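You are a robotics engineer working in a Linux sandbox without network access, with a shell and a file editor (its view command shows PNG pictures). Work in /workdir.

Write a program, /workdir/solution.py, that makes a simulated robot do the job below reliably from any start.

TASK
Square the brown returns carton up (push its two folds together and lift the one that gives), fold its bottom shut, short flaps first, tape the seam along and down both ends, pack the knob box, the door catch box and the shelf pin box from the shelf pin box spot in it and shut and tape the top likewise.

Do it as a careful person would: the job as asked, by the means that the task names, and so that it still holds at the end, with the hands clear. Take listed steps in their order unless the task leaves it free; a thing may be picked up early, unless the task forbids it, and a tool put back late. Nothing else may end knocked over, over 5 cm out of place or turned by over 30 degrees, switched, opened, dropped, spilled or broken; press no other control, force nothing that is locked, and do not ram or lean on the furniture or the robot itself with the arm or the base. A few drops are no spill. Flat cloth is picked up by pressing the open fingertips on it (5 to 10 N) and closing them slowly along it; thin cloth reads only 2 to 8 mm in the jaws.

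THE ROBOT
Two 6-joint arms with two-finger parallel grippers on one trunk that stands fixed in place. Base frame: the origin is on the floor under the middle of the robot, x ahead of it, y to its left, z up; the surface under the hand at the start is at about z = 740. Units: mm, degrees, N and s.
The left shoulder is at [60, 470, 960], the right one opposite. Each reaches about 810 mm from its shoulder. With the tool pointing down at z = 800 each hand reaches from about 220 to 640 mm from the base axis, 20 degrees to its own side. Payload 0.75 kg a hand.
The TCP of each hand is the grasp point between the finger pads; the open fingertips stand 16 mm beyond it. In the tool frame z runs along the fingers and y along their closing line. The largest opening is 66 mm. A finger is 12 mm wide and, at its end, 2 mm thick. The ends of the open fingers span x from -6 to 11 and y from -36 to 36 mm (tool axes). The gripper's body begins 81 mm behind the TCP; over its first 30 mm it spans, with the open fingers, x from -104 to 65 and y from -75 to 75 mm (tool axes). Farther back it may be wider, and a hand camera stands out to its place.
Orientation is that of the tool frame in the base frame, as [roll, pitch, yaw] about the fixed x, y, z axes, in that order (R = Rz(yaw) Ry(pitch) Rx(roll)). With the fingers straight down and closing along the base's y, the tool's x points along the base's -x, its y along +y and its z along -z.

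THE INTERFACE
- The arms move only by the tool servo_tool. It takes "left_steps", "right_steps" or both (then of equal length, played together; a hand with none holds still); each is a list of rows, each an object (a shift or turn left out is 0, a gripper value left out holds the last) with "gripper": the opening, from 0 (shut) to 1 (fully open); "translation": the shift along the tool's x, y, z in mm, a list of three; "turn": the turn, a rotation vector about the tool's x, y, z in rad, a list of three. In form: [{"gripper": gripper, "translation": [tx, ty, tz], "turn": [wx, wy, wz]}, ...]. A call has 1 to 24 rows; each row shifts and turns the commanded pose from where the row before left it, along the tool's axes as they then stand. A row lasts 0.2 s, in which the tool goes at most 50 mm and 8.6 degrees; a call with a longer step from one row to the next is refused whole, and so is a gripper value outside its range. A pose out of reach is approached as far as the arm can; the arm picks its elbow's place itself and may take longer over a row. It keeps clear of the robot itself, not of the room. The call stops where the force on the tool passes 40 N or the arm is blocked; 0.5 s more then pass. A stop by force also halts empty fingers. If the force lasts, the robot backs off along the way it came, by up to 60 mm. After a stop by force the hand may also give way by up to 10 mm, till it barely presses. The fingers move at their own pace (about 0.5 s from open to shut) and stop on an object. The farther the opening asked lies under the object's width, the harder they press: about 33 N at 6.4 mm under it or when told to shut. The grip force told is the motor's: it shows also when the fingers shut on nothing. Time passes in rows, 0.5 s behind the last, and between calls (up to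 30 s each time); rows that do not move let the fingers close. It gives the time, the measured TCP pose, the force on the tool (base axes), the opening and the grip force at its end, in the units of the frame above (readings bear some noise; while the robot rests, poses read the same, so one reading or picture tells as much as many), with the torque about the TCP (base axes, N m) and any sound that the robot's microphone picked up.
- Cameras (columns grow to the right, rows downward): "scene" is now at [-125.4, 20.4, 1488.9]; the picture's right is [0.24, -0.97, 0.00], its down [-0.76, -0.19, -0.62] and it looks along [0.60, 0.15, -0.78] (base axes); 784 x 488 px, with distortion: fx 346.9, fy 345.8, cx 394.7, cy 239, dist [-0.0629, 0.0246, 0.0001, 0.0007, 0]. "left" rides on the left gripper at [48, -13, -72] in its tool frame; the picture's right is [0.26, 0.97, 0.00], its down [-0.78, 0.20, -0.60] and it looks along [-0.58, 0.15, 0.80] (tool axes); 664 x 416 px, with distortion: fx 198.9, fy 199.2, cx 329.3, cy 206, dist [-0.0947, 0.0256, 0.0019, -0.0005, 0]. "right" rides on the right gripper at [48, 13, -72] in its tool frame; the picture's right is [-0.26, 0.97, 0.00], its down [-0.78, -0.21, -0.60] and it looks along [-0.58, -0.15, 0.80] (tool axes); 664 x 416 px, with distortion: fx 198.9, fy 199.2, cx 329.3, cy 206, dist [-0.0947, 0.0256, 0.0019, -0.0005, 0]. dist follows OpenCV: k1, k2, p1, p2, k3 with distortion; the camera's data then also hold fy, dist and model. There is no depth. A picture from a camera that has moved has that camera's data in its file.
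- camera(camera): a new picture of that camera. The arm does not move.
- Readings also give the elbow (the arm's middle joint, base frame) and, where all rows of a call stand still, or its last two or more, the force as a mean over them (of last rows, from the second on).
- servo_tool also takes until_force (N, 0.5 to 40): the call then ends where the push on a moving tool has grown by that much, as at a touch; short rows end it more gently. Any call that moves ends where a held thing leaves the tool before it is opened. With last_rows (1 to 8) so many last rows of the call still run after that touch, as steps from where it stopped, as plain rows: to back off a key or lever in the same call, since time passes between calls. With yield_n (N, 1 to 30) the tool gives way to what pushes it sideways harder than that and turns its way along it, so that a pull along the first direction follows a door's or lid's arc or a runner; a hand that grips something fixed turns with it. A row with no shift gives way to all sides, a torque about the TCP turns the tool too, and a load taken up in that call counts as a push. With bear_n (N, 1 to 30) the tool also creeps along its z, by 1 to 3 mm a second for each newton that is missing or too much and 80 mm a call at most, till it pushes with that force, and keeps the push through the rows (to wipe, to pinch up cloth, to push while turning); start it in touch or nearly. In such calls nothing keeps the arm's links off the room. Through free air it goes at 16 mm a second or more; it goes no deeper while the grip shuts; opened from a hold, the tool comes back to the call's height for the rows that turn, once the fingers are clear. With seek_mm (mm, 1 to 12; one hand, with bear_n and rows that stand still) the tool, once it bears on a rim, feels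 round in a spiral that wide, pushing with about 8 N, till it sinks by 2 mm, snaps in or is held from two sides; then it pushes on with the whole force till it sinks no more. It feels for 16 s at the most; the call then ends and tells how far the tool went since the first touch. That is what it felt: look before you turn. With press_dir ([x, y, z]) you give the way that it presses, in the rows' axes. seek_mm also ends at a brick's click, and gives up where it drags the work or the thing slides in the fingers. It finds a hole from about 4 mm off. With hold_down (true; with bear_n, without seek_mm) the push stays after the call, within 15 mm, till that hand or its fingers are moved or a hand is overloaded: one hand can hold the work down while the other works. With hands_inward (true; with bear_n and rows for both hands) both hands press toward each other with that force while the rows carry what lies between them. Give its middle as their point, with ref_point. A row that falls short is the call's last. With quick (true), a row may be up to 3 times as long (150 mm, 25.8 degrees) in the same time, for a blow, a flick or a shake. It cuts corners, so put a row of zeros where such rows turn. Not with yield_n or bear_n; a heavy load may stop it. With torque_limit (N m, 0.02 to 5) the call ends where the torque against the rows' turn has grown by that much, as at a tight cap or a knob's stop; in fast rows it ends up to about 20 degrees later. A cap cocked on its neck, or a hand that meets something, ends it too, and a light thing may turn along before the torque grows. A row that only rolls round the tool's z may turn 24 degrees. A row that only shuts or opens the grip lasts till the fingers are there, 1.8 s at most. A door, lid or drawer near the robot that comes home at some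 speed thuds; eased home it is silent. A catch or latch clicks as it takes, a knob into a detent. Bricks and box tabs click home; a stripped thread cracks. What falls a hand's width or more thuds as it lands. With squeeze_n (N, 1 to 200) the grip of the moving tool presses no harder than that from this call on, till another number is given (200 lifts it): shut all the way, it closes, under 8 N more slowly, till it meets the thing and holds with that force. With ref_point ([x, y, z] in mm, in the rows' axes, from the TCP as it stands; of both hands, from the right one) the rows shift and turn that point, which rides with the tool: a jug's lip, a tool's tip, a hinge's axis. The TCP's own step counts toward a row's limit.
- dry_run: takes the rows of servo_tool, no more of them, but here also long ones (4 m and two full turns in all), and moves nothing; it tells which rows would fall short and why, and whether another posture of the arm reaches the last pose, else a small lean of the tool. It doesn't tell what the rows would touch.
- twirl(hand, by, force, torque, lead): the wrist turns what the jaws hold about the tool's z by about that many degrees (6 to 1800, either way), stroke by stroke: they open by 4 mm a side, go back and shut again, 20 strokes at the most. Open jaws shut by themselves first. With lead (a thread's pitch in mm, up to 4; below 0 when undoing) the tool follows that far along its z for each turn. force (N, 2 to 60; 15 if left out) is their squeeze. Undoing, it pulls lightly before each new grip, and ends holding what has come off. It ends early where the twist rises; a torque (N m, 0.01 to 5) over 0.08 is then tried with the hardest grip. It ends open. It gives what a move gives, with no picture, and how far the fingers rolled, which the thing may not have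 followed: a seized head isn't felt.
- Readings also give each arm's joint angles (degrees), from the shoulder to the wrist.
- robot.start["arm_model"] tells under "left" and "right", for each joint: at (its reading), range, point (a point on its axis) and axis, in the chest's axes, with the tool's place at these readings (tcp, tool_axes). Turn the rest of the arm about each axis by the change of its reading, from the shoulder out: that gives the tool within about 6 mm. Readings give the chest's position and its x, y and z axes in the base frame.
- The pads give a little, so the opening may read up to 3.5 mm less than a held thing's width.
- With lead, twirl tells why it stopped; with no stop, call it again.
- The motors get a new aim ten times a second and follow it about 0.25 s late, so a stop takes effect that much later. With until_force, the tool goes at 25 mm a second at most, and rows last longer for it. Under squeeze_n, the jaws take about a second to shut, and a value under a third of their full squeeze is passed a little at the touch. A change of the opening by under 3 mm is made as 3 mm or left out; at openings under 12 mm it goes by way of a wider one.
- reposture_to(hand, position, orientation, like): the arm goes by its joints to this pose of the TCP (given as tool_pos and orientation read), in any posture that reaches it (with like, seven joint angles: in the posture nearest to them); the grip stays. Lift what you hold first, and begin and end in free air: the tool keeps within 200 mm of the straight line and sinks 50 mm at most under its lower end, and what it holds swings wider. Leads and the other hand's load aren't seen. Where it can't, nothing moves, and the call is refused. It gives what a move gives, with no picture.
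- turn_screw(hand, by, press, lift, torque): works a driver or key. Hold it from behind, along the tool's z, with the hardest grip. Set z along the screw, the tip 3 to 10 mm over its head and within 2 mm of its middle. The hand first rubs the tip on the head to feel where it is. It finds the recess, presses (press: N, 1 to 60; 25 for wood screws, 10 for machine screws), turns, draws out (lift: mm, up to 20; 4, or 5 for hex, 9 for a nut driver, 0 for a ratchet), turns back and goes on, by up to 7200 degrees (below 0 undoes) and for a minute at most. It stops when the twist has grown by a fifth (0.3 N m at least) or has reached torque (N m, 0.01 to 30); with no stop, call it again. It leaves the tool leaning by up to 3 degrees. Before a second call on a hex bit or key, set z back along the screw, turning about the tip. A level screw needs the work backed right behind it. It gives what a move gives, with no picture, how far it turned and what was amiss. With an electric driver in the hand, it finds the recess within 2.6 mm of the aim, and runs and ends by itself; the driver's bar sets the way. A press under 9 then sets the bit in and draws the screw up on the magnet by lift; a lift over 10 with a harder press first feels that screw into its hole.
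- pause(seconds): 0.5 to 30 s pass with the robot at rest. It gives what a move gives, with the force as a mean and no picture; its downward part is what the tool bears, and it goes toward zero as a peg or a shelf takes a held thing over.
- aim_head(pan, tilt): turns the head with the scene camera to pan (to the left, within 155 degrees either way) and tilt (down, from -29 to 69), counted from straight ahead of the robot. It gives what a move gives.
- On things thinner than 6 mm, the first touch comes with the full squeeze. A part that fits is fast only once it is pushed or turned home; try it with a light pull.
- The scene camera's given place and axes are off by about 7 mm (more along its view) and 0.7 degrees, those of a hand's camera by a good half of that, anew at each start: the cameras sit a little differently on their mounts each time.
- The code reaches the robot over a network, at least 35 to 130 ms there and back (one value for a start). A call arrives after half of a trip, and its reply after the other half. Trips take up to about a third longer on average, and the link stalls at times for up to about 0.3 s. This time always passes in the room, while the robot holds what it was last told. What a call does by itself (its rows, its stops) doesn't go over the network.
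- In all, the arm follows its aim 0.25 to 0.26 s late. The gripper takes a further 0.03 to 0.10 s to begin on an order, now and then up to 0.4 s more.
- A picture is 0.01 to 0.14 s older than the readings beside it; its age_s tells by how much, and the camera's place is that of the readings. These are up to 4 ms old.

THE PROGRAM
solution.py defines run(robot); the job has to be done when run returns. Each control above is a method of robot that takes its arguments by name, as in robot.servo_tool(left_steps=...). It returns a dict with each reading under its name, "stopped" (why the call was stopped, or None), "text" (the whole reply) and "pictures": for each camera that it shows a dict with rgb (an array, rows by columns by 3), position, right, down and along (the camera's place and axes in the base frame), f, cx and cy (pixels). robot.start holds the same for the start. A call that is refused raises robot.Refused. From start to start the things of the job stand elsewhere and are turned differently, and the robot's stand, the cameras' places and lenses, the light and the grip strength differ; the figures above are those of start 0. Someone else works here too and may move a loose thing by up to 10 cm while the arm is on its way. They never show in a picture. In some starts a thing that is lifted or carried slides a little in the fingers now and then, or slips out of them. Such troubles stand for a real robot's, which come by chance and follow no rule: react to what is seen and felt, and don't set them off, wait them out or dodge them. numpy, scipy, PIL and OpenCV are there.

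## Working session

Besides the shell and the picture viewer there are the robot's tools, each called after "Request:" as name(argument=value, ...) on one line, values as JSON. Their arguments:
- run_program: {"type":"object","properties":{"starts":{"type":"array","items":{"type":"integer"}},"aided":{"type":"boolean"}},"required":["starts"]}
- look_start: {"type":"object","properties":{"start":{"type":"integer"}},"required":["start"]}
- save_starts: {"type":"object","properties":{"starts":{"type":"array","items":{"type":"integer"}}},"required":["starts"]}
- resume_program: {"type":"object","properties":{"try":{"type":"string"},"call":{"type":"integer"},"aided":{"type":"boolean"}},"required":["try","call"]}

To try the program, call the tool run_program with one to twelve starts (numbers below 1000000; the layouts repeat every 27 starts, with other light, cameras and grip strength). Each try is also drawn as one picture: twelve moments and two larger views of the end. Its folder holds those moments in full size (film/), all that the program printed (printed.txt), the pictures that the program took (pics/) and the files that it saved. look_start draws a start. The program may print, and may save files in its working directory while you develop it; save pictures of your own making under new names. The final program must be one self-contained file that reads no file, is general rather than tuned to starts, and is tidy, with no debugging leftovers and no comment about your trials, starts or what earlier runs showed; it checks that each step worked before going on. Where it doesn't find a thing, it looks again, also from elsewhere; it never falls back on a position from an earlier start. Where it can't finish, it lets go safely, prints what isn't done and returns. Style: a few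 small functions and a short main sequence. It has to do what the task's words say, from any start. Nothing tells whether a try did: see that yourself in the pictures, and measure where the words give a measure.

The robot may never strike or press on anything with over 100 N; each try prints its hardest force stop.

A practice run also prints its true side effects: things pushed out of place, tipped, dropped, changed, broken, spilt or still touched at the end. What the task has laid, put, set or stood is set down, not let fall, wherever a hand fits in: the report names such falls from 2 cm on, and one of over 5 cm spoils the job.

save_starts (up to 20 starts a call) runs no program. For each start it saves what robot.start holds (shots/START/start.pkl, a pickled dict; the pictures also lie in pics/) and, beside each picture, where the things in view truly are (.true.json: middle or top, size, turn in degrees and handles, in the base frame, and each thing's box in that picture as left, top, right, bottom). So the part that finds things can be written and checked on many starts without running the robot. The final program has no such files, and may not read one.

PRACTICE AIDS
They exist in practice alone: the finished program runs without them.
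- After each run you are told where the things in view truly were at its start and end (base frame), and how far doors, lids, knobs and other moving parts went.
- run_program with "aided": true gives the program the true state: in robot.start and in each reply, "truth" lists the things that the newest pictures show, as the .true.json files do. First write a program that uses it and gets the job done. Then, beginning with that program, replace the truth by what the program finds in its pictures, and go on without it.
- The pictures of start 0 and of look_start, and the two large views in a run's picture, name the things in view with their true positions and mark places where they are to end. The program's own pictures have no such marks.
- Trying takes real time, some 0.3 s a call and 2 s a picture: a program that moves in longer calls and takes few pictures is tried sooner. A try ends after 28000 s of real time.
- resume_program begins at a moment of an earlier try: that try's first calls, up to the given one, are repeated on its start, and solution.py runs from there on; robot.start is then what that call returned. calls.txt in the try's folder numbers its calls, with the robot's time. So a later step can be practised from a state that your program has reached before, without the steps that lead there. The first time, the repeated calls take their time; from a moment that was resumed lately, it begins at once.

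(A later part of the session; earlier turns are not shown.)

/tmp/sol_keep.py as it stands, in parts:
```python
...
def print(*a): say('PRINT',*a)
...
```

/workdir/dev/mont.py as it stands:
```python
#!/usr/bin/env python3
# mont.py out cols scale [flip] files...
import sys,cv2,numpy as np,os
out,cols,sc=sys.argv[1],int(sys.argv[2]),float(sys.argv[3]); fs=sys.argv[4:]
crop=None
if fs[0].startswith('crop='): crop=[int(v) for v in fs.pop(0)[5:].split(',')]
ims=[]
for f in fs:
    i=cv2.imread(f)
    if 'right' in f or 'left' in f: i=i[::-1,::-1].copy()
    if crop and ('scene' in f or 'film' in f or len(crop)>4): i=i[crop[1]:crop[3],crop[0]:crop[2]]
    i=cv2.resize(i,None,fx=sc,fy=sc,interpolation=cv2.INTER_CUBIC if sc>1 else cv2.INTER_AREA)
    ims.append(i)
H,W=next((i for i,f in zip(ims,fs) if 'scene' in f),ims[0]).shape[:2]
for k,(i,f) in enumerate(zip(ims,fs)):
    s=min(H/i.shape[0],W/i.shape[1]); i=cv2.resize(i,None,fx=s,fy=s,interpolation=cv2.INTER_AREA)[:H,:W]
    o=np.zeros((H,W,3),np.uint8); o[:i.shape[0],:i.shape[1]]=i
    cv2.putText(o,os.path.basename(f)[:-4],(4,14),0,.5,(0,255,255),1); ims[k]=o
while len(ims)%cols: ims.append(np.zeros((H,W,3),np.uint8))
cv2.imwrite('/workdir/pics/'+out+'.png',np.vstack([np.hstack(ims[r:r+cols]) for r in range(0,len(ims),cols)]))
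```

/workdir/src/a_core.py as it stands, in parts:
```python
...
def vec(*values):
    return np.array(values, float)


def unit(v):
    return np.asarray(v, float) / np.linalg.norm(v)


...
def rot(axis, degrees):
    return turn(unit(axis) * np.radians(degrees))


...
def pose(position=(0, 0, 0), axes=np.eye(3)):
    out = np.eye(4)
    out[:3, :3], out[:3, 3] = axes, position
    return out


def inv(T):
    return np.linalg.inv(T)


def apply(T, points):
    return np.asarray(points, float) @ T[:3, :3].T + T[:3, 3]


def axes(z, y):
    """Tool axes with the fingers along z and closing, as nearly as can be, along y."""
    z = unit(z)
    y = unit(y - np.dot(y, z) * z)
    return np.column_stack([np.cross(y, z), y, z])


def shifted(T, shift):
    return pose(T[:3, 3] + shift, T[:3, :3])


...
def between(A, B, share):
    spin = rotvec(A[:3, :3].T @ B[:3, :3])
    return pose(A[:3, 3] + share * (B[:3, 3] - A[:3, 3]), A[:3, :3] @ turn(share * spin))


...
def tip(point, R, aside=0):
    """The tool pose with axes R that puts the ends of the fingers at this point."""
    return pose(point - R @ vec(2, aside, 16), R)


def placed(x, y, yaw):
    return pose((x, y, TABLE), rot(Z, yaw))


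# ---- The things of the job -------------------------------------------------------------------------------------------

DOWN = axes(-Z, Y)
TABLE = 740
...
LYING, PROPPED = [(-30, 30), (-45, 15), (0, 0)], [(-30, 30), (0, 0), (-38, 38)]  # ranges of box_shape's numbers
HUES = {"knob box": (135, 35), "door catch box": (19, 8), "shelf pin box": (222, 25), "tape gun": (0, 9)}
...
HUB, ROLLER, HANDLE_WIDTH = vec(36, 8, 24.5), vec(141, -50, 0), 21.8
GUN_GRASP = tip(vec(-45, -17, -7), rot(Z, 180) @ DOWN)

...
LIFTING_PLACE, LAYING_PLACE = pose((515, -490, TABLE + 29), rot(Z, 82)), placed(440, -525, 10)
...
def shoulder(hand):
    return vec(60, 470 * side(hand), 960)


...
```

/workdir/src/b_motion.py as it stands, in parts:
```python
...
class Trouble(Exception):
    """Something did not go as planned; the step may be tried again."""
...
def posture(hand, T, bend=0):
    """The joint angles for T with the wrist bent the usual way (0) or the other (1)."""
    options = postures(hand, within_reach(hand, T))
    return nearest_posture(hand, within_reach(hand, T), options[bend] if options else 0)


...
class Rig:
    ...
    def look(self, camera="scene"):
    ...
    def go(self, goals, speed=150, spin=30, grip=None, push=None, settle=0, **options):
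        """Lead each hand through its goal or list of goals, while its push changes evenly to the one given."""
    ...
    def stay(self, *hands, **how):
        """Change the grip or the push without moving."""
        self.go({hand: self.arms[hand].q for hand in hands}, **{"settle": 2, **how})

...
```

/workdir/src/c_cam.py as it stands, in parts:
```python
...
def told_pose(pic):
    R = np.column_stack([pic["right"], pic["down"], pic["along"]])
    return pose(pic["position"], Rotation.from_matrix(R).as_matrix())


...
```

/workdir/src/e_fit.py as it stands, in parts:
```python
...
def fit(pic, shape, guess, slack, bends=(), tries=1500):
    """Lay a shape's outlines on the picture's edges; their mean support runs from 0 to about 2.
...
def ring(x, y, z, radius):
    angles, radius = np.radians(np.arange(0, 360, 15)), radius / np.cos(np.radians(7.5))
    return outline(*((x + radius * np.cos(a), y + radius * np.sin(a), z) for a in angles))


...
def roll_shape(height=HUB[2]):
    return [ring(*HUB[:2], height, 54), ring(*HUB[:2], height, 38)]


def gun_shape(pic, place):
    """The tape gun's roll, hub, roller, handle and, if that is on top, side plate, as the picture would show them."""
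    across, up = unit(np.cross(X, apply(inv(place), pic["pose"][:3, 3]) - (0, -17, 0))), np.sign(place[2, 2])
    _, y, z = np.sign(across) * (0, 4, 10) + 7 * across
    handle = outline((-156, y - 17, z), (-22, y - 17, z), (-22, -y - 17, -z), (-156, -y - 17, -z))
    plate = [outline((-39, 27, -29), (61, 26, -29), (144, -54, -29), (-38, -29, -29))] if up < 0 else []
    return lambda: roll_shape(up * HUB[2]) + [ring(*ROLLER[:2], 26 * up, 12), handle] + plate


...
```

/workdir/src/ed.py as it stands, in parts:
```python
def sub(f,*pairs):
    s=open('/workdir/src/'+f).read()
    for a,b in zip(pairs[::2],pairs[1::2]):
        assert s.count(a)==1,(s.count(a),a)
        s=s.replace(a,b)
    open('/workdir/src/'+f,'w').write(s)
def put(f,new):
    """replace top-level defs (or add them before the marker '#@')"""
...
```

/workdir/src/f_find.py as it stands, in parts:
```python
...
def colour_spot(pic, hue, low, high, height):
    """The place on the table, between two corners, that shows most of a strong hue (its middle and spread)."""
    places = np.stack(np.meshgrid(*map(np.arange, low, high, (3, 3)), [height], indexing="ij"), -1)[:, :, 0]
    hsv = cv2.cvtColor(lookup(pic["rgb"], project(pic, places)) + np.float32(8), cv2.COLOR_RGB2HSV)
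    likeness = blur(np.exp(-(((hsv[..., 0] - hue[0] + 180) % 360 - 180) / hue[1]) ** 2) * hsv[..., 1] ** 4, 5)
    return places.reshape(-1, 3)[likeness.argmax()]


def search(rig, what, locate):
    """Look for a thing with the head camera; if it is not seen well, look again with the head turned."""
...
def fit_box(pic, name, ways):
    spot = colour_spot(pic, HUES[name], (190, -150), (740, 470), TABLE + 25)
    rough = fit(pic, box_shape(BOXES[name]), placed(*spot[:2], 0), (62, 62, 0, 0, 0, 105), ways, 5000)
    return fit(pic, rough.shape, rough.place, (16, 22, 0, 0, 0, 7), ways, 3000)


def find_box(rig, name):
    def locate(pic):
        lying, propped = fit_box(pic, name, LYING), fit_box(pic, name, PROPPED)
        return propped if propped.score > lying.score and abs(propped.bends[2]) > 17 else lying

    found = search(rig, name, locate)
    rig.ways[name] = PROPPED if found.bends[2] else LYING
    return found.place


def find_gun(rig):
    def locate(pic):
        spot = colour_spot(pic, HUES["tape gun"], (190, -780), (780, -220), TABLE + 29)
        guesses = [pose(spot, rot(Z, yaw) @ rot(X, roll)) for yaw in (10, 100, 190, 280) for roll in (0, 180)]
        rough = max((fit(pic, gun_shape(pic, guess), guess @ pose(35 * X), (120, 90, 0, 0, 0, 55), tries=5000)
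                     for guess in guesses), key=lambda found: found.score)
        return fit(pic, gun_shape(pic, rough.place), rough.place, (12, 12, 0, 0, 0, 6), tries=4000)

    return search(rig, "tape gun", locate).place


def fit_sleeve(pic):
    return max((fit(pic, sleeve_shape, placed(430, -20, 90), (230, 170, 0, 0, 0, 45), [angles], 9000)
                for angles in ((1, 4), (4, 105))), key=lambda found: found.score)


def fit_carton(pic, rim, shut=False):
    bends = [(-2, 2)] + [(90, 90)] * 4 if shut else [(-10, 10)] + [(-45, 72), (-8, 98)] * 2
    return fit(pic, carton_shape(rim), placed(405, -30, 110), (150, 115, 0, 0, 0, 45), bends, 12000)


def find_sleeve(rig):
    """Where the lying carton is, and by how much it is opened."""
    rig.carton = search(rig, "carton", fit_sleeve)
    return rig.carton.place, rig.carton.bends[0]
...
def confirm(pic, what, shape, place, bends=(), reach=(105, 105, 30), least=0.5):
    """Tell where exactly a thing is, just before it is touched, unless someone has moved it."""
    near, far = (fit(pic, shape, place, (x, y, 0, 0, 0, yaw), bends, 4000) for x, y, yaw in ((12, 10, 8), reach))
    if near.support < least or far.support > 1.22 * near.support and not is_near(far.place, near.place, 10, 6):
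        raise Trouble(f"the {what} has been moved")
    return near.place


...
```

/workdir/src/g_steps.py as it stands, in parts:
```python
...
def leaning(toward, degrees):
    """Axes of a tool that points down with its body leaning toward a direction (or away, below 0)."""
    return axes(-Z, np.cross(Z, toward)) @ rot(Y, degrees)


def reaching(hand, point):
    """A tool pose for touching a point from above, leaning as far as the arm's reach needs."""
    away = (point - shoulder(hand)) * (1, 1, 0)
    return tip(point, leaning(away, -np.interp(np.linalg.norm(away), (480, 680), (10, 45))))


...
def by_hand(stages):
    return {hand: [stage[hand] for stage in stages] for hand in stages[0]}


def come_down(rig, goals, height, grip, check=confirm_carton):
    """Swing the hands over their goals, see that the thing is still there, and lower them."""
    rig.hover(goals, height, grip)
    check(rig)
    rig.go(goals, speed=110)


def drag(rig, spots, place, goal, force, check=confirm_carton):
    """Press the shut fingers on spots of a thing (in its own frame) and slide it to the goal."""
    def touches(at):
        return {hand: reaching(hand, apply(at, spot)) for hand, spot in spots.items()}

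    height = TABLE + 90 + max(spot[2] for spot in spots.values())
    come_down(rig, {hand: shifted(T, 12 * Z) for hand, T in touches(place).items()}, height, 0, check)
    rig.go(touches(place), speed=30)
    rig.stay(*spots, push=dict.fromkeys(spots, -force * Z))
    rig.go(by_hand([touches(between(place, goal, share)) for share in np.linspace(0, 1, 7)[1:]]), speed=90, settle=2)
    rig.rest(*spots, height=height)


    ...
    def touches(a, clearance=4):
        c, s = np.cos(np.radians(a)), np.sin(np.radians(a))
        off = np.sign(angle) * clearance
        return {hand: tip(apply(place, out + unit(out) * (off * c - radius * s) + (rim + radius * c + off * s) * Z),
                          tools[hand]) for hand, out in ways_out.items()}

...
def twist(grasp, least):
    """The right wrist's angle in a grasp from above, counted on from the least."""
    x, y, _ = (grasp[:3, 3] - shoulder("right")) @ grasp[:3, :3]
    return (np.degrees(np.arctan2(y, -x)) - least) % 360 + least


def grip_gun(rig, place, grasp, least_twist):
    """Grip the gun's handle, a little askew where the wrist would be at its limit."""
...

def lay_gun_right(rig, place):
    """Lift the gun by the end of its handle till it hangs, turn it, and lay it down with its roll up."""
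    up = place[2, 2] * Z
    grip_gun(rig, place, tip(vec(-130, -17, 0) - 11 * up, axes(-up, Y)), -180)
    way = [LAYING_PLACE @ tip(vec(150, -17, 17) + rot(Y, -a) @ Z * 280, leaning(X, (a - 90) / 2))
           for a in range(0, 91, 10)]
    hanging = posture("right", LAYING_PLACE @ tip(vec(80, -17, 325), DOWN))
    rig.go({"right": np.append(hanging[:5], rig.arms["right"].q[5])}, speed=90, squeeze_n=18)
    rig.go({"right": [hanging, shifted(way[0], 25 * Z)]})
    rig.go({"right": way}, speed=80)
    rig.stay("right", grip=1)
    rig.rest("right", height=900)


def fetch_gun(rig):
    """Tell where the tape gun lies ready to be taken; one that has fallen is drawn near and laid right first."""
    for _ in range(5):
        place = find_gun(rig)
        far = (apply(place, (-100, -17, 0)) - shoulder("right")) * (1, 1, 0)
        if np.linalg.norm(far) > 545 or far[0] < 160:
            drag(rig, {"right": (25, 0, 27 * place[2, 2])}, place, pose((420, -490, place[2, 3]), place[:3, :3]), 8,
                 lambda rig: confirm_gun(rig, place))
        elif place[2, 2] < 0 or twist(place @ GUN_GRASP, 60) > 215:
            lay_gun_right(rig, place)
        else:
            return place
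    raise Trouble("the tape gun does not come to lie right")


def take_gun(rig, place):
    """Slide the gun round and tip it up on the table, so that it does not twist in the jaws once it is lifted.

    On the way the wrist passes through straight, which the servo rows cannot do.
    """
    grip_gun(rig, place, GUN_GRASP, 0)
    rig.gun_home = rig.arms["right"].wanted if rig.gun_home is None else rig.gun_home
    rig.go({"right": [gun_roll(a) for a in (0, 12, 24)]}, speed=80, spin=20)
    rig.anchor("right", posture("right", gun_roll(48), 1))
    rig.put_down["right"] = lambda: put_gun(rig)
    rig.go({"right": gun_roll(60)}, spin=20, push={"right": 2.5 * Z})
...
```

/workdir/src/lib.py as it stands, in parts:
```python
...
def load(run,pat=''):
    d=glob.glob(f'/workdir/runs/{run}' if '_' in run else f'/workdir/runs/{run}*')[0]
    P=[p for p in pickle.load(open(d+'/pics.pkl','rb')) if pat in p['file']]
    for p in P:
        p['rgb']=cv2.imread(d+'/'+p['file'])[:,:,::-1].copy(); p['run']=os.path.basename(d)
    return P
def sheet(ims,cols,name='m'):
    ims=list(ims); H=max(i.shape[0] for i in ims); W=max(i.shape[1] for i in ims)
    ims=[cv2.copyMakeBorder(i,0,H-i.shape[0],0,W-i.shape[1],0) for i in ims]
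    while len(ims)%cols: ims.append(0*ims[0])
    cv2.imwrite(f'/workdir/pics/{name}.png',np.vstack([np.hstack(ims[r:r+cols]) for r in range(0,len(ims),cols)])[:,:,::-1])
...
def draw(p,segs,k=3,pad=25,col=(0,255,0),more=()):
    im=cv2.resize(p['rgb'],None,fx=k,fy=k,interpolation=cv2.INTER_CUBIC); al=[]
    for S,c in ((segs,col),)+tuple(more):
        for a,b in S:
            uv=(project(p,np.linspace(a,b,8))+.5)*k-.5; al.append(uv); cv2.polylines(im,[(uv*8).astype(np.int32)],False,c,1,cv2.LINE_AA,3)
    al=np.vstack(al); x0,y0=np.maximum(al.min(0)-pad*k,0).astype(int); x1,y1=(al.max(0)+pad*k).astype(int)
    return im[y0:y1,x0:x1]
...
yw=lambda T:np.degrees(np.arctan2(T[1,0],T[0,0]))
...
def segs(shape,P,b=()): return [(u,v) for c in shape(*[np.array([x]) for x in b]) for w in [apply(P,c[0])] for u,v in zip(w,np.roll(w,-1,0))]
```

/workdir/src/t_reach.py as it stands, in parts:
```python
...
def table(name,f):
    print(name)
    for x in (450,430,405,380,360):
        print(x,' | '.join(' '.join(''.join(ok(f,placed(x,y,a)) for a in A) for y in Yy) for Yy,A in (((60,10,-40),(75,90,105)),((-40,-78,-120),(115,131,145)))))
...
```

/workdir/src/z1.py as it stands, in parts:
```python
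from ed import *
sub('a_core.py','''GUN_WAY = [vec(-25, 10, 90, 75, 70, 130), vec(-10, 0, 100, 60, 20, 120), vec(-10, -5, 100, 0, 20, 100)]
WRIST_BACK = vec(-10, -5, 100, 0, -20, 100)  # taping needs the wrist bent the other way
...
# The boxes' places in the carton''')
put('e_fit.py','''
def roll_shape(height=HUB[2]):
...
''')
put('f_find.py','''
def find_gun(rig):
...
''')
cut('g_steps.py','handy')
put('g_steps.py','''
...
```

View /workdir/pics/m.png

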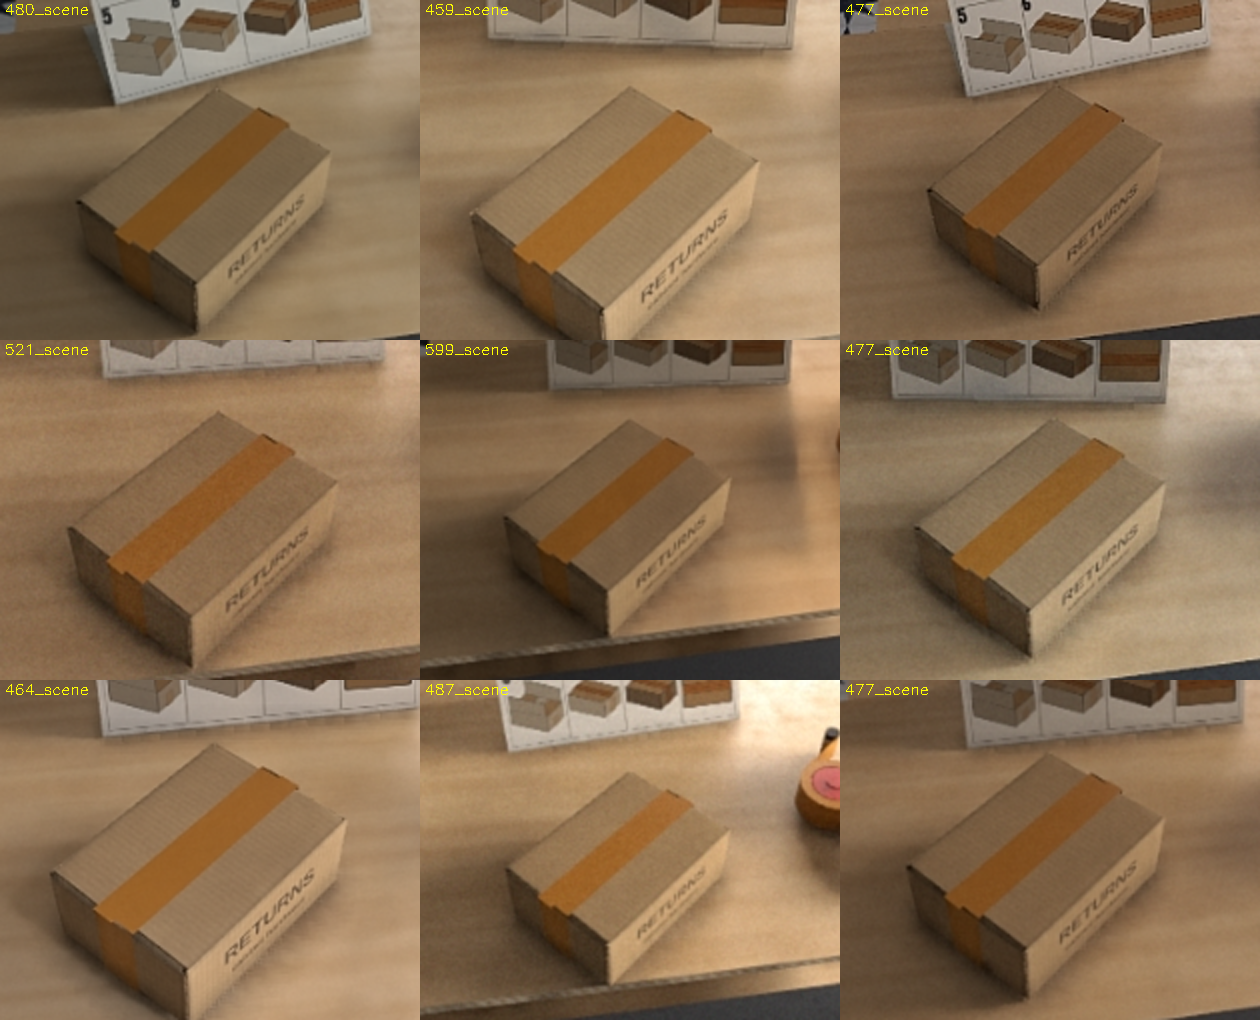

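View /workdir/pics/m2.png

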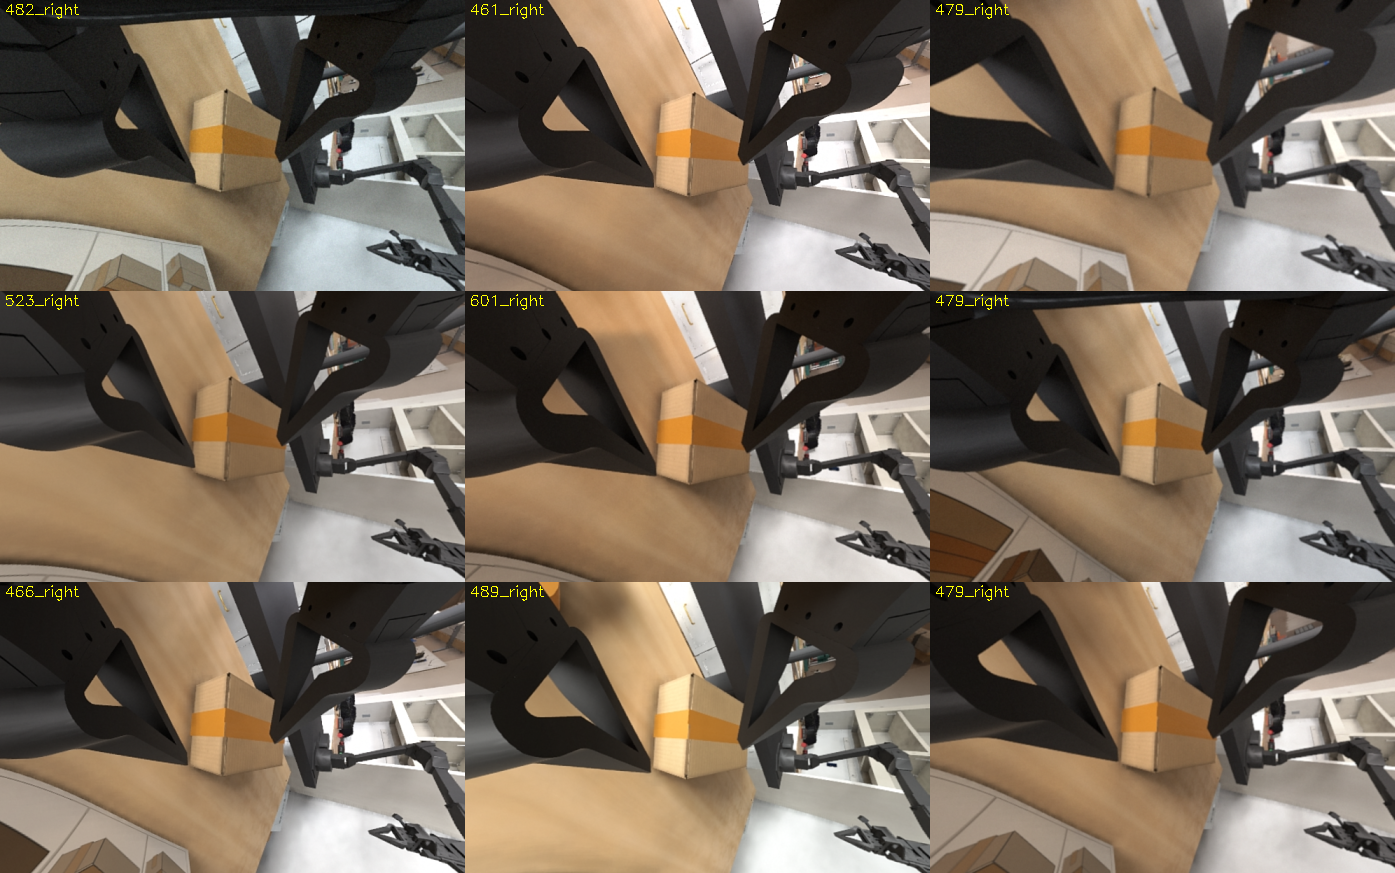

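View /workdir/pics/m3.png

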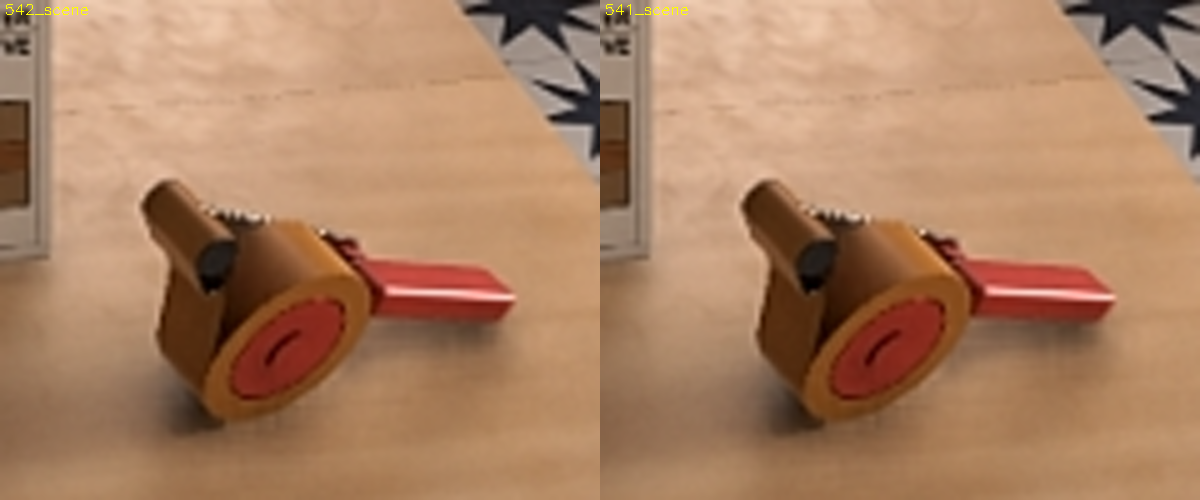

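```bash
cd /workdir; for s in 45 47 48; do echo == $s; ls runs/068_start$s/pics | grep png | sed 's/.png//; s/_scene//; s/_right/R/; s/_left/L/' | tr '\n' ' '; echo; done
```

```text
== 45
000L 000R 000 003 005L 006R 009L 010R 012L 013R 016L 017R 019L 020R 023L 024R 026L 027R 030L 031R 038 039 040 044L 057 058 059 063L 075 076 077 080L 087 088 089 093L 104 105 106 107 108 109 110 112 119 121 127 152 153 155 165 166 168 177 178 180 188 190 199 200 201 203 208R 217 219R 228R 245R 267 268 270R 272 273 275 281 283 293 294 296 303 304 305 308L 313 321L 323 324 327L 332 340L 342 343 346L 351 359L 361 363 371 372 374 383 385 393 394 395 397 402R 410 412R 421R 437R 458 459 461R 
== 47
000L 000R 000 004 006L 007R 010L 011R 013L 014R 017L 018R 020L 021R 024L 025R 027L 028R 031L 032R 039 040 041 045L 058 059 060 064L 079 080 081 082 083 087L 101 102 103 105L 112 113 114 117L 129 130 131 132 133 134 135 137 143 145 151 175 176 178 187 188 190 199 200 202 210 212 221 222 223 225 230R 238 240R 249R 266R 287 288 290R 292 293 295 301 303 309 311 317 319 331 332 333 335 345 346 348 355 356 357 360L 365 373L 375 376 379L 384 392L 394 395 398L 403 411L 413 415 423 425 433 434 436 445 447 455 456 457 459 464R 472 474R 483R 499R 520 521 523R 
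== 48
000L 000R 000 004 006L 007R 010L 011R 013L 014R 017L 018R 020L 021R 024L 025R 027L 028R 031L 032R 039 040 041 045L 058 059 060 064L 076 077 078 081L 088 089 090 094L 105 106 107 108 109 110 111 113 120 122 128 153 154 156 166 167 169 178 179 181 189 191 200 201 202 204 209R 218 220R 229R 246R 268 269 271R 273 274 276 281R 289 291R 300R 317R 338 339 341R 343 344 346 351R 359 361R 370R 387R 408 409 411R 413 414 416 422 424 434 435 437 444 445 446 449L 454 462L 464 465 468L 473 481L 483 484 487L 492 500L 502 504 512 513 515 524 526 534 535 536 538 543R 551 553R 562R 578R 598 599 601R 
```

```bash
cd /workdir; d=runs/068_start48/pics; python3 dev/mont.py m 3 2.2 crop=290,130,500,330 $d/269_scene.png $d/339_scene.png $d/409_scene.png $d/271_right.png $d/341_right.png $d/411_right.png; d=runs/068_start47/pics; python3 dev/mont.py m2 3 1.6 crop=240,110,520,330 $d/293_scene.png $d/301_scene.png $d/309_scene.png $d/317_scene.png $d/331_scene.png $d/333_scene.png; cat $d/293_scene.json
```

```text
{"position": [-125.5, -11.5, 1495.9], "right": [-0.14, -0.9902, 0.0], "down": [-0.7585, 0.1072, -0.6428], "along": [0.6364, -0.09, -0.7661], "f": 379.9, "cx": 394.7, "cy": 239.0, "fy": 378.6, "dist": [-0.0629, 0.0246, 0.0001, 0.0007, 0], "model": "radial", "age_s": 0.128}
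```

View /workdir/pics/m.png

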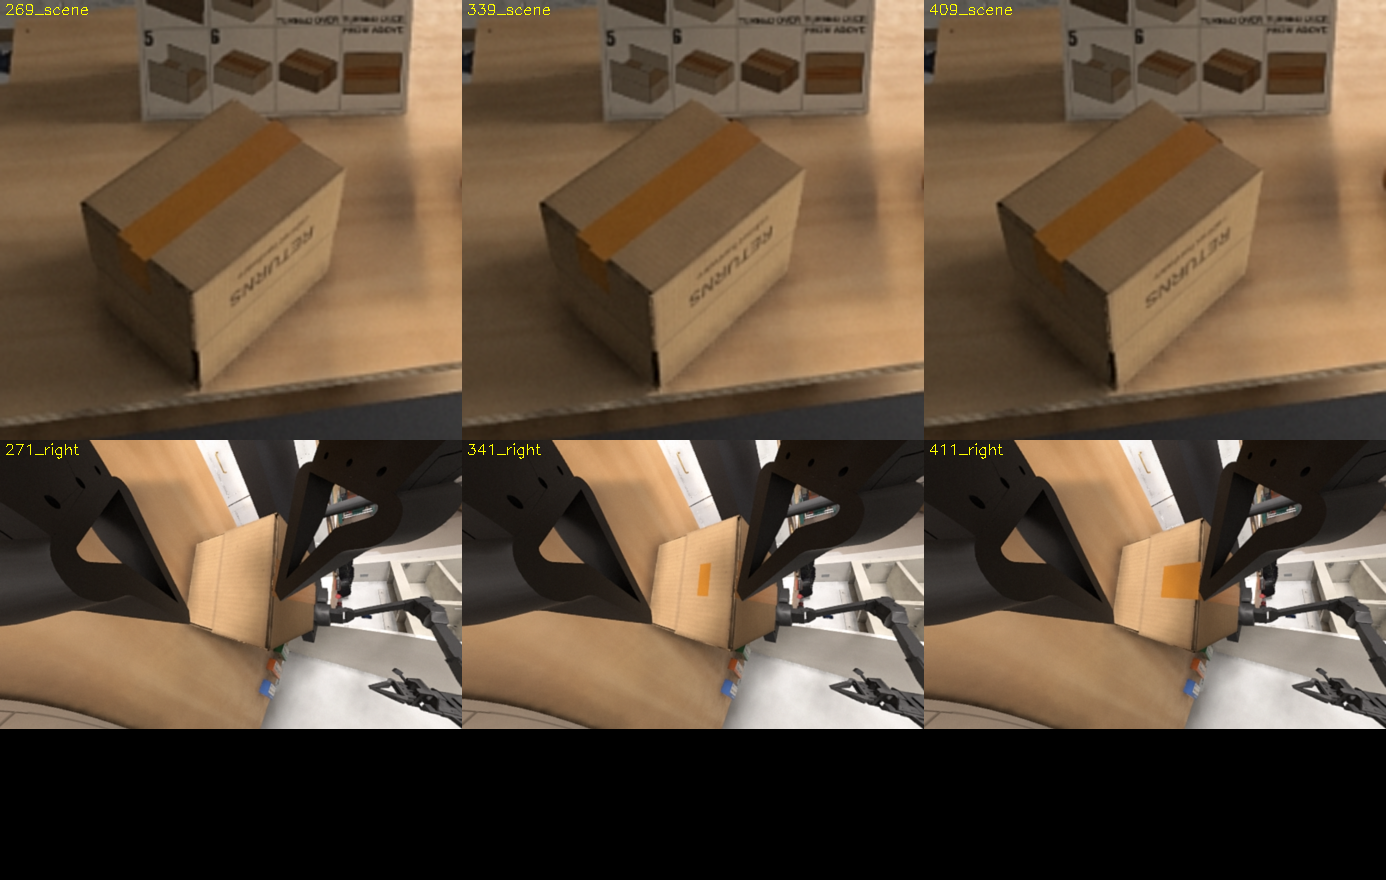

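View /workdir/pics/m2.png

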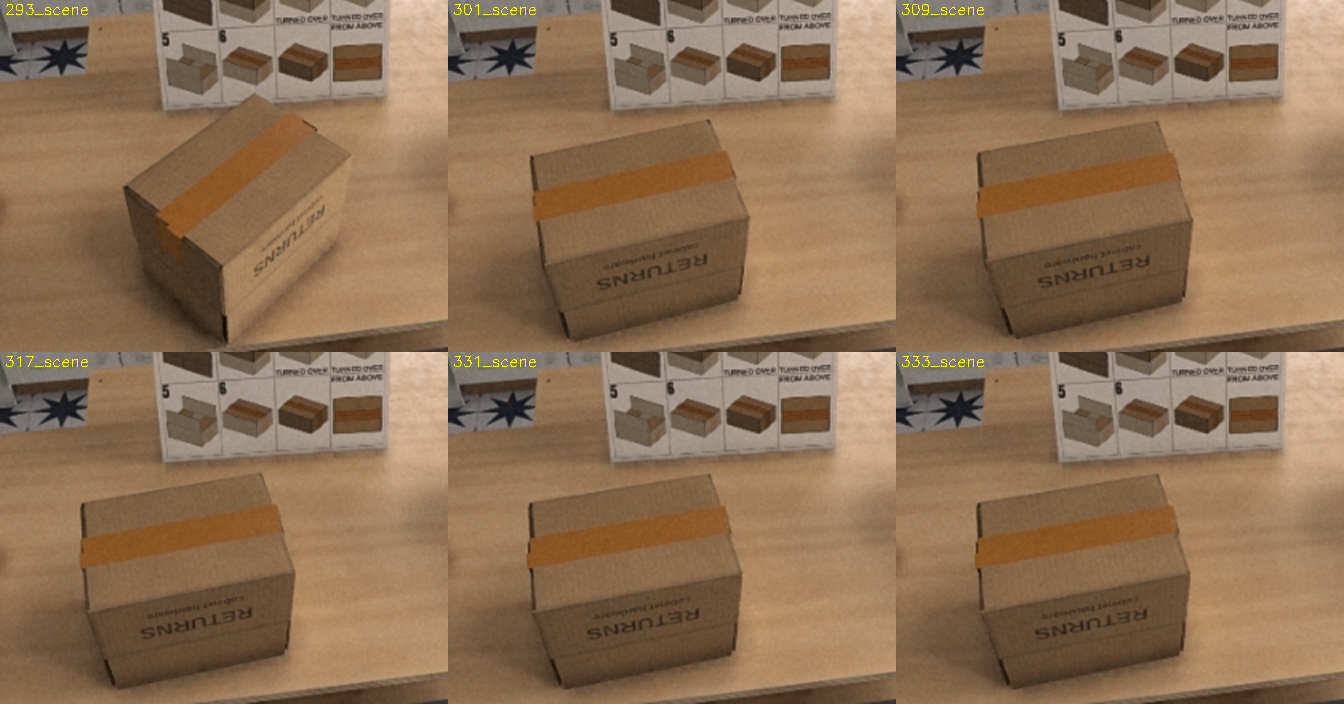

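```bash
cd /workdir; for d in runs/06[3-6]_*; do [ -f $d/dev.txt ] && echo $d $(sed -n '/^== flip/,/^== splay/p' $d/dev.txt | grep "fit find_carton" | awk '{print $3,$4,$5,$6,$7}' | tr '\n' '|'); done; cat src/rolls.py src/gf.py src/tr.sh src/seg.sh src/ed.py; grep -h "fit fetch_gun.find_gun" runs/06[3-7]_*/dev.txt | awk 'NR%9==0{print $(NF-1),$NF}' | tr '\n' ' '
```

```text
runs/063_start28 [409 -74 740] 127.8 [|[393 3 740] 94.4 [|
runs/063_start29 [409 -77 740] 130.6 [|[391 2 740] 96.7 [|
runs/063_start30 [406 -77 740] 129.9 [|[389 -4 740] 98.5 [|[395 6 740] 93.6 [|
runs/063_start34 [410 -74 740] 129.2 [|[393 1 740] 95.2 [|
runs/063_start35 [404 -72 740] 132.3 [|[390 2 740] 96.6 [|
runs/063_start36 [409 -75 740] 129.9 [|[389 -1 740] 97.4 [|[397 8 740] 92.4 [|
runs/063_start37 [406 -80 740] 129.0 [|[389 -6 740] 99.4 [|[394 3 740] 95.0 [|
runs/063_start51 [409 -72 740] 131.0 [|[395 4 740] 93.4 [|
runs/064_start35
runs/065_start35
runs/066_start35
runs/066_start36 [411 -75 740] 131.0 [|[387 -1 740] 98.7 [|[392 5 740] 93.6 [|
runs/066_start38 [405 -76 740] 129.7 [|[388 0 740] 96.0 [|
runs/066_start39 [407 -72 740] 130.7 [|[389 3 740] 96.1 [|
runs/066_start40 [410 -74 740] 129.4 [|[391 3 740] 95.7 [|
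runs/066_start41 [409 -75 740] 130.0 [|[389 -2 740] 97.8 [|[396 5 740] 93.7 [|
runs/066_start42 [412 -75 740] 130.3 [|[388 -1 740] 97.7 [|[390 8 740] 90.7 [|
runs/066_start43 [403 -72 740] 129.8 [|[390 0 740] 96.1 [|
import re,sys,glob
for run in sorted(sum((glob.glob(f'/workdir/runs/{a}' if '_' in a else f'/workdir/runs/{a}*') for a in sys.argv[1:]),[])):
    for txt in open(run+'/dev.txt').read().split('grip_gun.hover')[1:]:
        r=[[round(float(x)) for x in m.split()] for m in re.findall(r'roller \[(.*)\]',txt)]
        if len(r)>20: print(run[14:],*(str(x).replace(' ','') for x in('far',r[2:5],'dabs',r[9],r[12],'end',r[14:16],'near',r[18:21])))
import re,sys,glob,pickle,numpy as np
for run in sorted(sum((glob.glob(f'/workdir/runs/{a}' if '_' in a else f'/workdir/runs/{a}*') for a in sys.argv[1:]),[])):
    try: log={n:(name,k,r) for n,name,k,r in pickle.load(open(run+'/log.pkl','rb'))}
    except Exception as e: continue
    for txt in re.split(r'take_gun.hover|grip_gun.hover',open(run+'/dev.txt').read())[1:]:
        ns=[int(n) for n in re.findall(r'#(\d+) t\d+ \S*roll r',txt)]
        if len(ns)<18: continue
        rs=[log[n][2] for n in ns]
        print(run[14:].ljust(12),'F%.0f'%rs[0]['right_gripper_force'],' '.join('%2.0f%s'%(10*(r['right_grip_width']-21.8),'S' if 'snap' in str(r.get('heard')) else 'r' if 'rip' in str(r.get('heard')) else ' ') for r in rs))
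#!/bin/bash
# tr.sh run : troubles of all its starts
for d in /workdir/runs/$1*/; do echo "--- $(basename $d) $(grep '^==' $d/dev.txt | awk '{printf "%s:%s ",substr($2,1,6),$5}')"; grep -E 'TROUBLE|CHECK.*False|EXC|!! [0-9]+ ([a-zA-Z]| .*reach)' $d/dev.txt | sed -E 's/ +/ /g' | cut -c1-${W:-150}; echo "tints $(grep tint $d/dev.txt | tr -d '[]' | awk '{m=999;for(i=2;i<=NF;i++)if($i<m)m=$i;printf "%s%s ",(NF>6?"|":""),m}')"; done
#!/bin/bash
# seg.sh run from to [grep] : log between two call numbers
awk -v a=$2 -v b=$3 '/^#/{n=substr($1,2)+0} /^   T /{n=$2+0} n>=a&&n<=b' /workdir/runs/$1/dev.txt | grep -E "${4:-.}" | sed -E 's/ t[0-9]+ / /; s/[a-z_]+\.([a-z_]+) /\1 /; s/ +/ /g; s/\[ /[/g' | if [ -z "$Q" ]; then sed -E 's/ q\[.*\]//'; else cat; fi | cut -c1-${W:-170}
def sub(f,*pairs):
    s=open('/workdir/src/'+f).read()
    for a,b in zip(pairs[::2],pairs[1::2]):
        assert s.count(a)==1,(s.count(a),a)
        s=s.replace(a,b)
    open('/workdir/src/'+f,'w').write(s)
def put(f,new):
    """replace top-level defs (or add them before the marker '#@')"""
    import re
    s=open('/workdir/src/'+f).read()
    for d in re.split(r'\n\n\n(?=def |class )',new.strip('\n')):
        name=re.match(r'(def|class) (\w+)',d).group(0)
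        m=re.search(r'^'+name+r'\b.*?(?=\n\n\n|\n*\Z)',s,re.S|re.M)
        if m: s=s[:m.start()]+d+s[m.end():]; at=m.start()+len(d)
        else:
            at=locals().get('at',len(s.rstrip('\n'))); s=s[:at]+'\n\n\n'+d+s[at:]; at+=3+len(d)
    open('/workdir/src/'+f,'w').write(s)
def cut(f,*names):
    import re
    s=open('/workdir/src/'+f).read()
    for n in names:
        s,k=re.subn(r'\n\n\ndef '+n+r'\b.*?(?=\n\n\n|\n*\Z)','',s,1,re.S); assert k,n
    open('/workdir/src/'+f,'w').write(s)
s538 q1.95 s541 q1.96 s463 q1.83 s461 q1.83 s323 q1.55 s331 q1.56 s444 q1.82 s457 q1.85 s345 q1.70 s351 q1.72 s353 q1.74 s351 q1.73 s346 q1.72 s338 q1.70 s332 q1.69 s320 q1.65 s311 q1.64 s322 q1.59 s335 q1.63 s320 q1.58 s374 q1.76 s377 q1.77 s380 q1.79 s390 q1.82 s342 q1.69 s321 q1.59 s329 q1.61 s332 q1.63 s313 q1.57 s449 q1.81 s448 q1.81 s340 q1.57 s325 q1.53 s480 q1.89 s463 q1.85 s408 q1.78 s408 q1.78 s415 q1.66 s415 q1.66 
```

```bash
cd /workdir/src; cat > /tmp/e1.py <<'EOF'
from ed import *
sub('a_core.py','''def placed(x, y, yaw):
    return pose((x, y, TABLE), rot(Z, yaw))
''','''def placed(x, y, yaw):
    return pose((x, y, TABLE), rot(Z, yaw))


def levelled(T):
    return pose(T[:3, 3], axes(Z, np.cross(Z, T[:3, 0])))
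''','''GUN_GRASP = tip''','''GUN_FLAT = (pose(29 * Z), pose(29 * Z, rot(X, 180)))  # the ways in which the tape gun can rest on the table
GUN_ON_EDGE = (pose(49 * Z, rot(Y, -20.5) @ rot(X, -90)), pose(45 * Z, rot(Y, -6.5) @ rot(X, 90)))
GUN_GRASP = tip''')
sub('e_fit.py','''    """The tape gun's roll, hub, roller, handle and, if that is on top, side plate, as the picture would show them."""
    across, up = unit(np.cross(X, apply(inv(place), pic["pose"][:3, 3]) - (0, -17, 0))), np.sign(place[2, 2])
''','''    """The tape gun's roll, hub, roller, handle and side plate as the picture would show them, in levelled(place)."""
    eye = apply(inv(place), pic["pose"][:3, 3])
    across, up = unit(np.cross(X, eye - (0, -17, 0))), np.sign(eye[2])
''','''    return lambda: roll_shape(up * HUB[2]) + [ring(*ROLLER[:2], 26 * up, 12), handle] + plate
''','''    lines = roll_shape(up * HUB[2]) + [ring(*ROLLER[:2], 26 * up, 12), handle] + plate
    return lambda: [apply(inv(levelled(place)) @ place, line) for line in lines]
''')
put('f_find.py','''def find_box(rig, name):
    def locate(pic):
        lying, propped = fit_box(pic, name, LYING), fit_box(pic, name, PROPPED)
        return propped if propped.score > lying.score and abs(propped.bends[2]) > 17 else lying

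    found = search(rig, name, locate)
    rig.ways[name] = PROPPED if found.bends[2] else LYING
    return found.place


def fit_gun(pic, rests, step):
    """Try these ways of resting, turned by every so many degrees."""
    def near(guess, x, y, yaw):
        found = fit(pic, gun_shape(pic, guess), levelled(guess), (x, y, 0, 0, 0, yaw), tries=5000)
        return found._replace(place=found.place @ inv(levelled(guess)) @ guess)

    spot = colour_spot(pic, HUES["tape gun"], (190, -780), (780, -220), TABLE + 29)
    rough = max((near(placed(*spot[:2], yaw) @ pose(35 * X) @ rest, 120, 90, 0.6 * step)
                 for yaw in range(10, 370, step) for rest in rests), key=lambda found: found.score)
    return near(rough.place, 12, 12, 6)


def find_gun(rig):
    def locate(pic):
        flat = fit_gun(pic, GUN_FLAT, 90)
        return flat if flat.support > 1.2 else max(flat, fit_gun(pic, GUN_ON_EDGE, 45), key=lambda found: found.score)

    return search(rig, "tape gun", locate).place


def confirm_gun(rig, place):
    pic = rig.look("right")
    return confirm(pic, "tape gun", gun_shape(pic, place), levelled(place)) @ inv(levelled(place)) @ place
''')
put('g_steps.py','''def lay_gun_right(rig, place):
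    """Lift the gun by the end of its handle till it hangs, turn it, and lay it down with its roll up."""
    up = place[2, 2] * Z
    grip_gun(rig, place, tip(vec(-130, -17, 0) - 11 * up, axes(-up, Y)), -180)
    way = [LAYING_PLACE @ tip(vec(150, -17, 17) + rot(Y, -a) @ Z * 280, leaning(X, (a - 90) / 2))
           for a in range(0, 91, 10)]
    hanging = posture("right", LAYING_PLACE @ tip(vec(80, -17, 325), DOWN))
    rig.go({"right": np.append(hanging[:5], rig.arms["right"].q[5])}, speed=90, squeeze_n=18)
    rig.go({"right": [hanging, shifted(way[0], 25 * Z)]})
    rig.go({"right": way}, speed=80)
    rig.stay("right", grip=1)
    rig.rest("right", height=900)


def tip_gun_flat(rig, place):
    """Push a gun that stands on edge by the top of its roll, toward the free part of the table."""
    top, across = apply(place, HUB * (1, 1, 0)) + 32 * Z, place[:3, 2]
    across = across * np.sign(across @ (LAYING_PLACE[:3, 3] - top))
    come_down(rig, {"right": reaching("right", top - 65 * across)}, 930, 0, lambda rig: confirm_gun(rig, place))
    rig.go({"right": reaching("right", top + 45 * across)}, speed=40, settle=2)
    rig.rest("right", height=930)


def fetch_gun(rig):
    """Tell where the tape gun lies ready to be taken; one that has fallen is drawn near and laid right first."""
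    for _ in range(5):
        place = find_gun(rig)
        far = (apply(place, (-100, -17, 0)) - shoulder("right")) * (1, 1, 0)
        if abs(place[2, 2]) < 0.5:
            tip_gun_flat(rig, place)
        elif np.linalg.norm(far) > 545 or far[0] < 160:
            drag(rig, {"right": (25, 0, 27 * place[2, 2])}, place, pose((420, -490, place[2, 3]), place[:3, :3]), 8,
                 lambda rig: confirm_gun(rig, place))
        elif place[2, 2] < 0 or twist(place @ GUN_GRASP, 60) > 215:
            lay_gun_right(rig, place)
        else:
            return place
    raise Trouble("the tape gun does not come to lie right")
''')
sub('g_steps.py','''    rig.go(by_hand([touches(between(place, goal, share)) for share in np.linspace(0, 1, 7)[1:]]), speed=90, settle=2)
''','''    rig.go(by_hand([touches(between(place, goal, share)) for share in np.linspace(0, 1, 7)[1:]]), speed=90, settle=2,
           push={hand: force * (0.3 * unit(apply(goal, spot) - apply(place, spot)) - Z) for hand, spot in spots.items()})
''')
EOF
./py /tmp/e1.py
cat >> lib.py <<'EOF'
def plain(f):
    p=json.load(open(f[:-3]+'json')); p.update(rgb=cv2.imread(f)[:,:,::-1].copy(),camera=f[:-4].split('_')[-1]); p['told']=p['pose']=told_pose(p); return p
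EOF
cat > /tmp/t.py <<'EOF'
from lib import *
ims=[]
for n in (405,407,410,541):
    p=plain(f'/workdir/runs/068_start55/pics/{n}_scene.png')
    for rests,st in((GUN_FLAT,90),(GUN_ON_EDGE,45)):
        t=time.time(); f=fit_gun(p,rests,st); print(n,f.place[:3,3],yw(f.place),f.place[2,:3],f[3:],time.time()-t); ims.append(draw(p,segs(f.shape,levelled(f.place)),k=3,pad=12))
sheet(ims,4)
EOF
./py /tmp/t.py
```

```text
Traceback (most recent call last):
  File "/tmp/t.py", line 4, in <module>
    p=plain(f'/workdir/runs/068_start55/pics/{n}_scene.png')
  File "/workdir/src/lib.py", line 57, in plain
    p=json.load(open(f[:-3]+'json')); p.update(rgb=cv2.imread(f)[:,:,::-1].copy(),camera=f[:-4].split('_')[-1]); p['told']=p['pose']=told_pose(p); return p
                ~~~~^^^^^^^^^^^^^^^
FileNotFoundError: [Errno 2] No such file or directory: '/workdir/runs/068_start55/pics/405_scene.json'
```

View /workdir/pics/m.png

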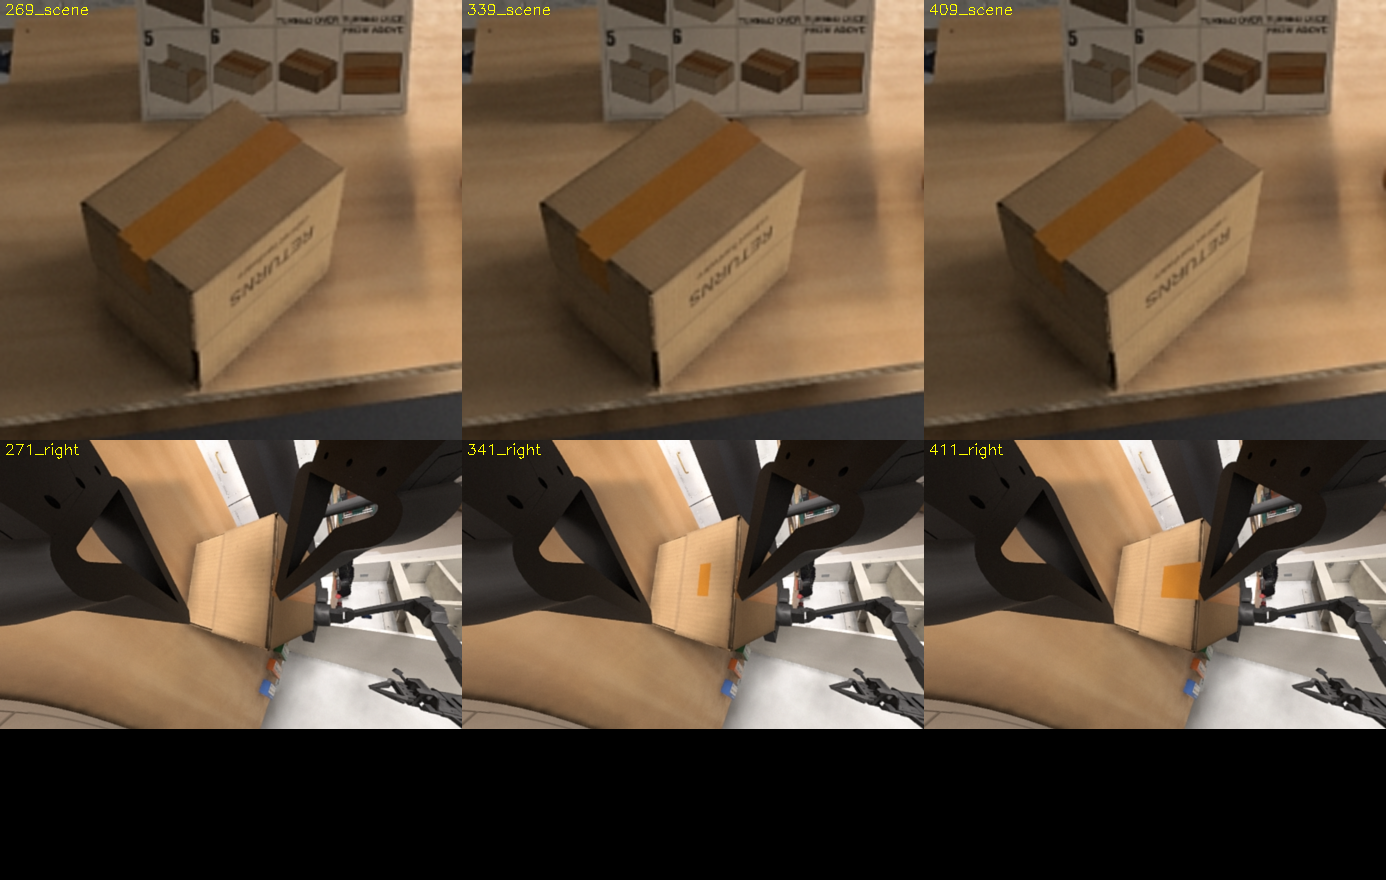

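```bash
cd /workdir/src; grep -c tip_gun_flat g_steps.py; sed -i 's/(405,407,410,541)/(528,530,533,541)/' /tmp/t.py; ./py /tmp/t.py
```

```text
2
528 [ 614.9  -581.56  769.  ] -65.92267528282495 [0. 0. 1.] (np.float64(-21.879985732689363), np.float64(0.4659643639578144)) 5.912821531295776
528 [ 590.   -524.83  789.  ] 104.2654213863816 [ 0.35 -0.94  0.  ] (np.float64(104.32068535175802), np.float64(0.9889371664375266)) 10.939900159835815
530 [ 613.76 -590.44  769.  ] -68.11082315909805 [0. 0. 1.] (np.float64(-19.219619229513853), np.float64(0.4861463567968458)) 5.858853340148926
530 [ 590.82 -525.95  789.  ] 103.90975830272765 [ 0.35 -0.94  0.  ] (np.float64(140.8957976590856), np.float64(1.0695039875519199)) 11.107408285140991
533 [ 639.26 -591.11  769.  ] -106.8809402639589 [ 0.  0. -1.] (np.float64(-15.103727699037222), np.float64(0.5038350319633437)) 6.090221405029297
533 [ 591.86 -523.45  789.  ] 103.47555594244943 [ 0.35 -0.94  0.  ] (np.float64(107.53790653068793), np.float64(1.014241767094674)) 12.046002626419067
541 [ 612.83 -580.27  769.  ] -66.58580912793691 [0. 0. 1.] (np.float64(-15.942043920114386), np.float64(0.48902155056567287)) 6.247873783111572
541 [ 589.43 -524.32  789.  ] 104.21155264355666 [ 0.35 -0.94  0.  ] (np.float64(102.90747013104587), np.float64(0.9825529147670388)) 12.307372331619263
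```

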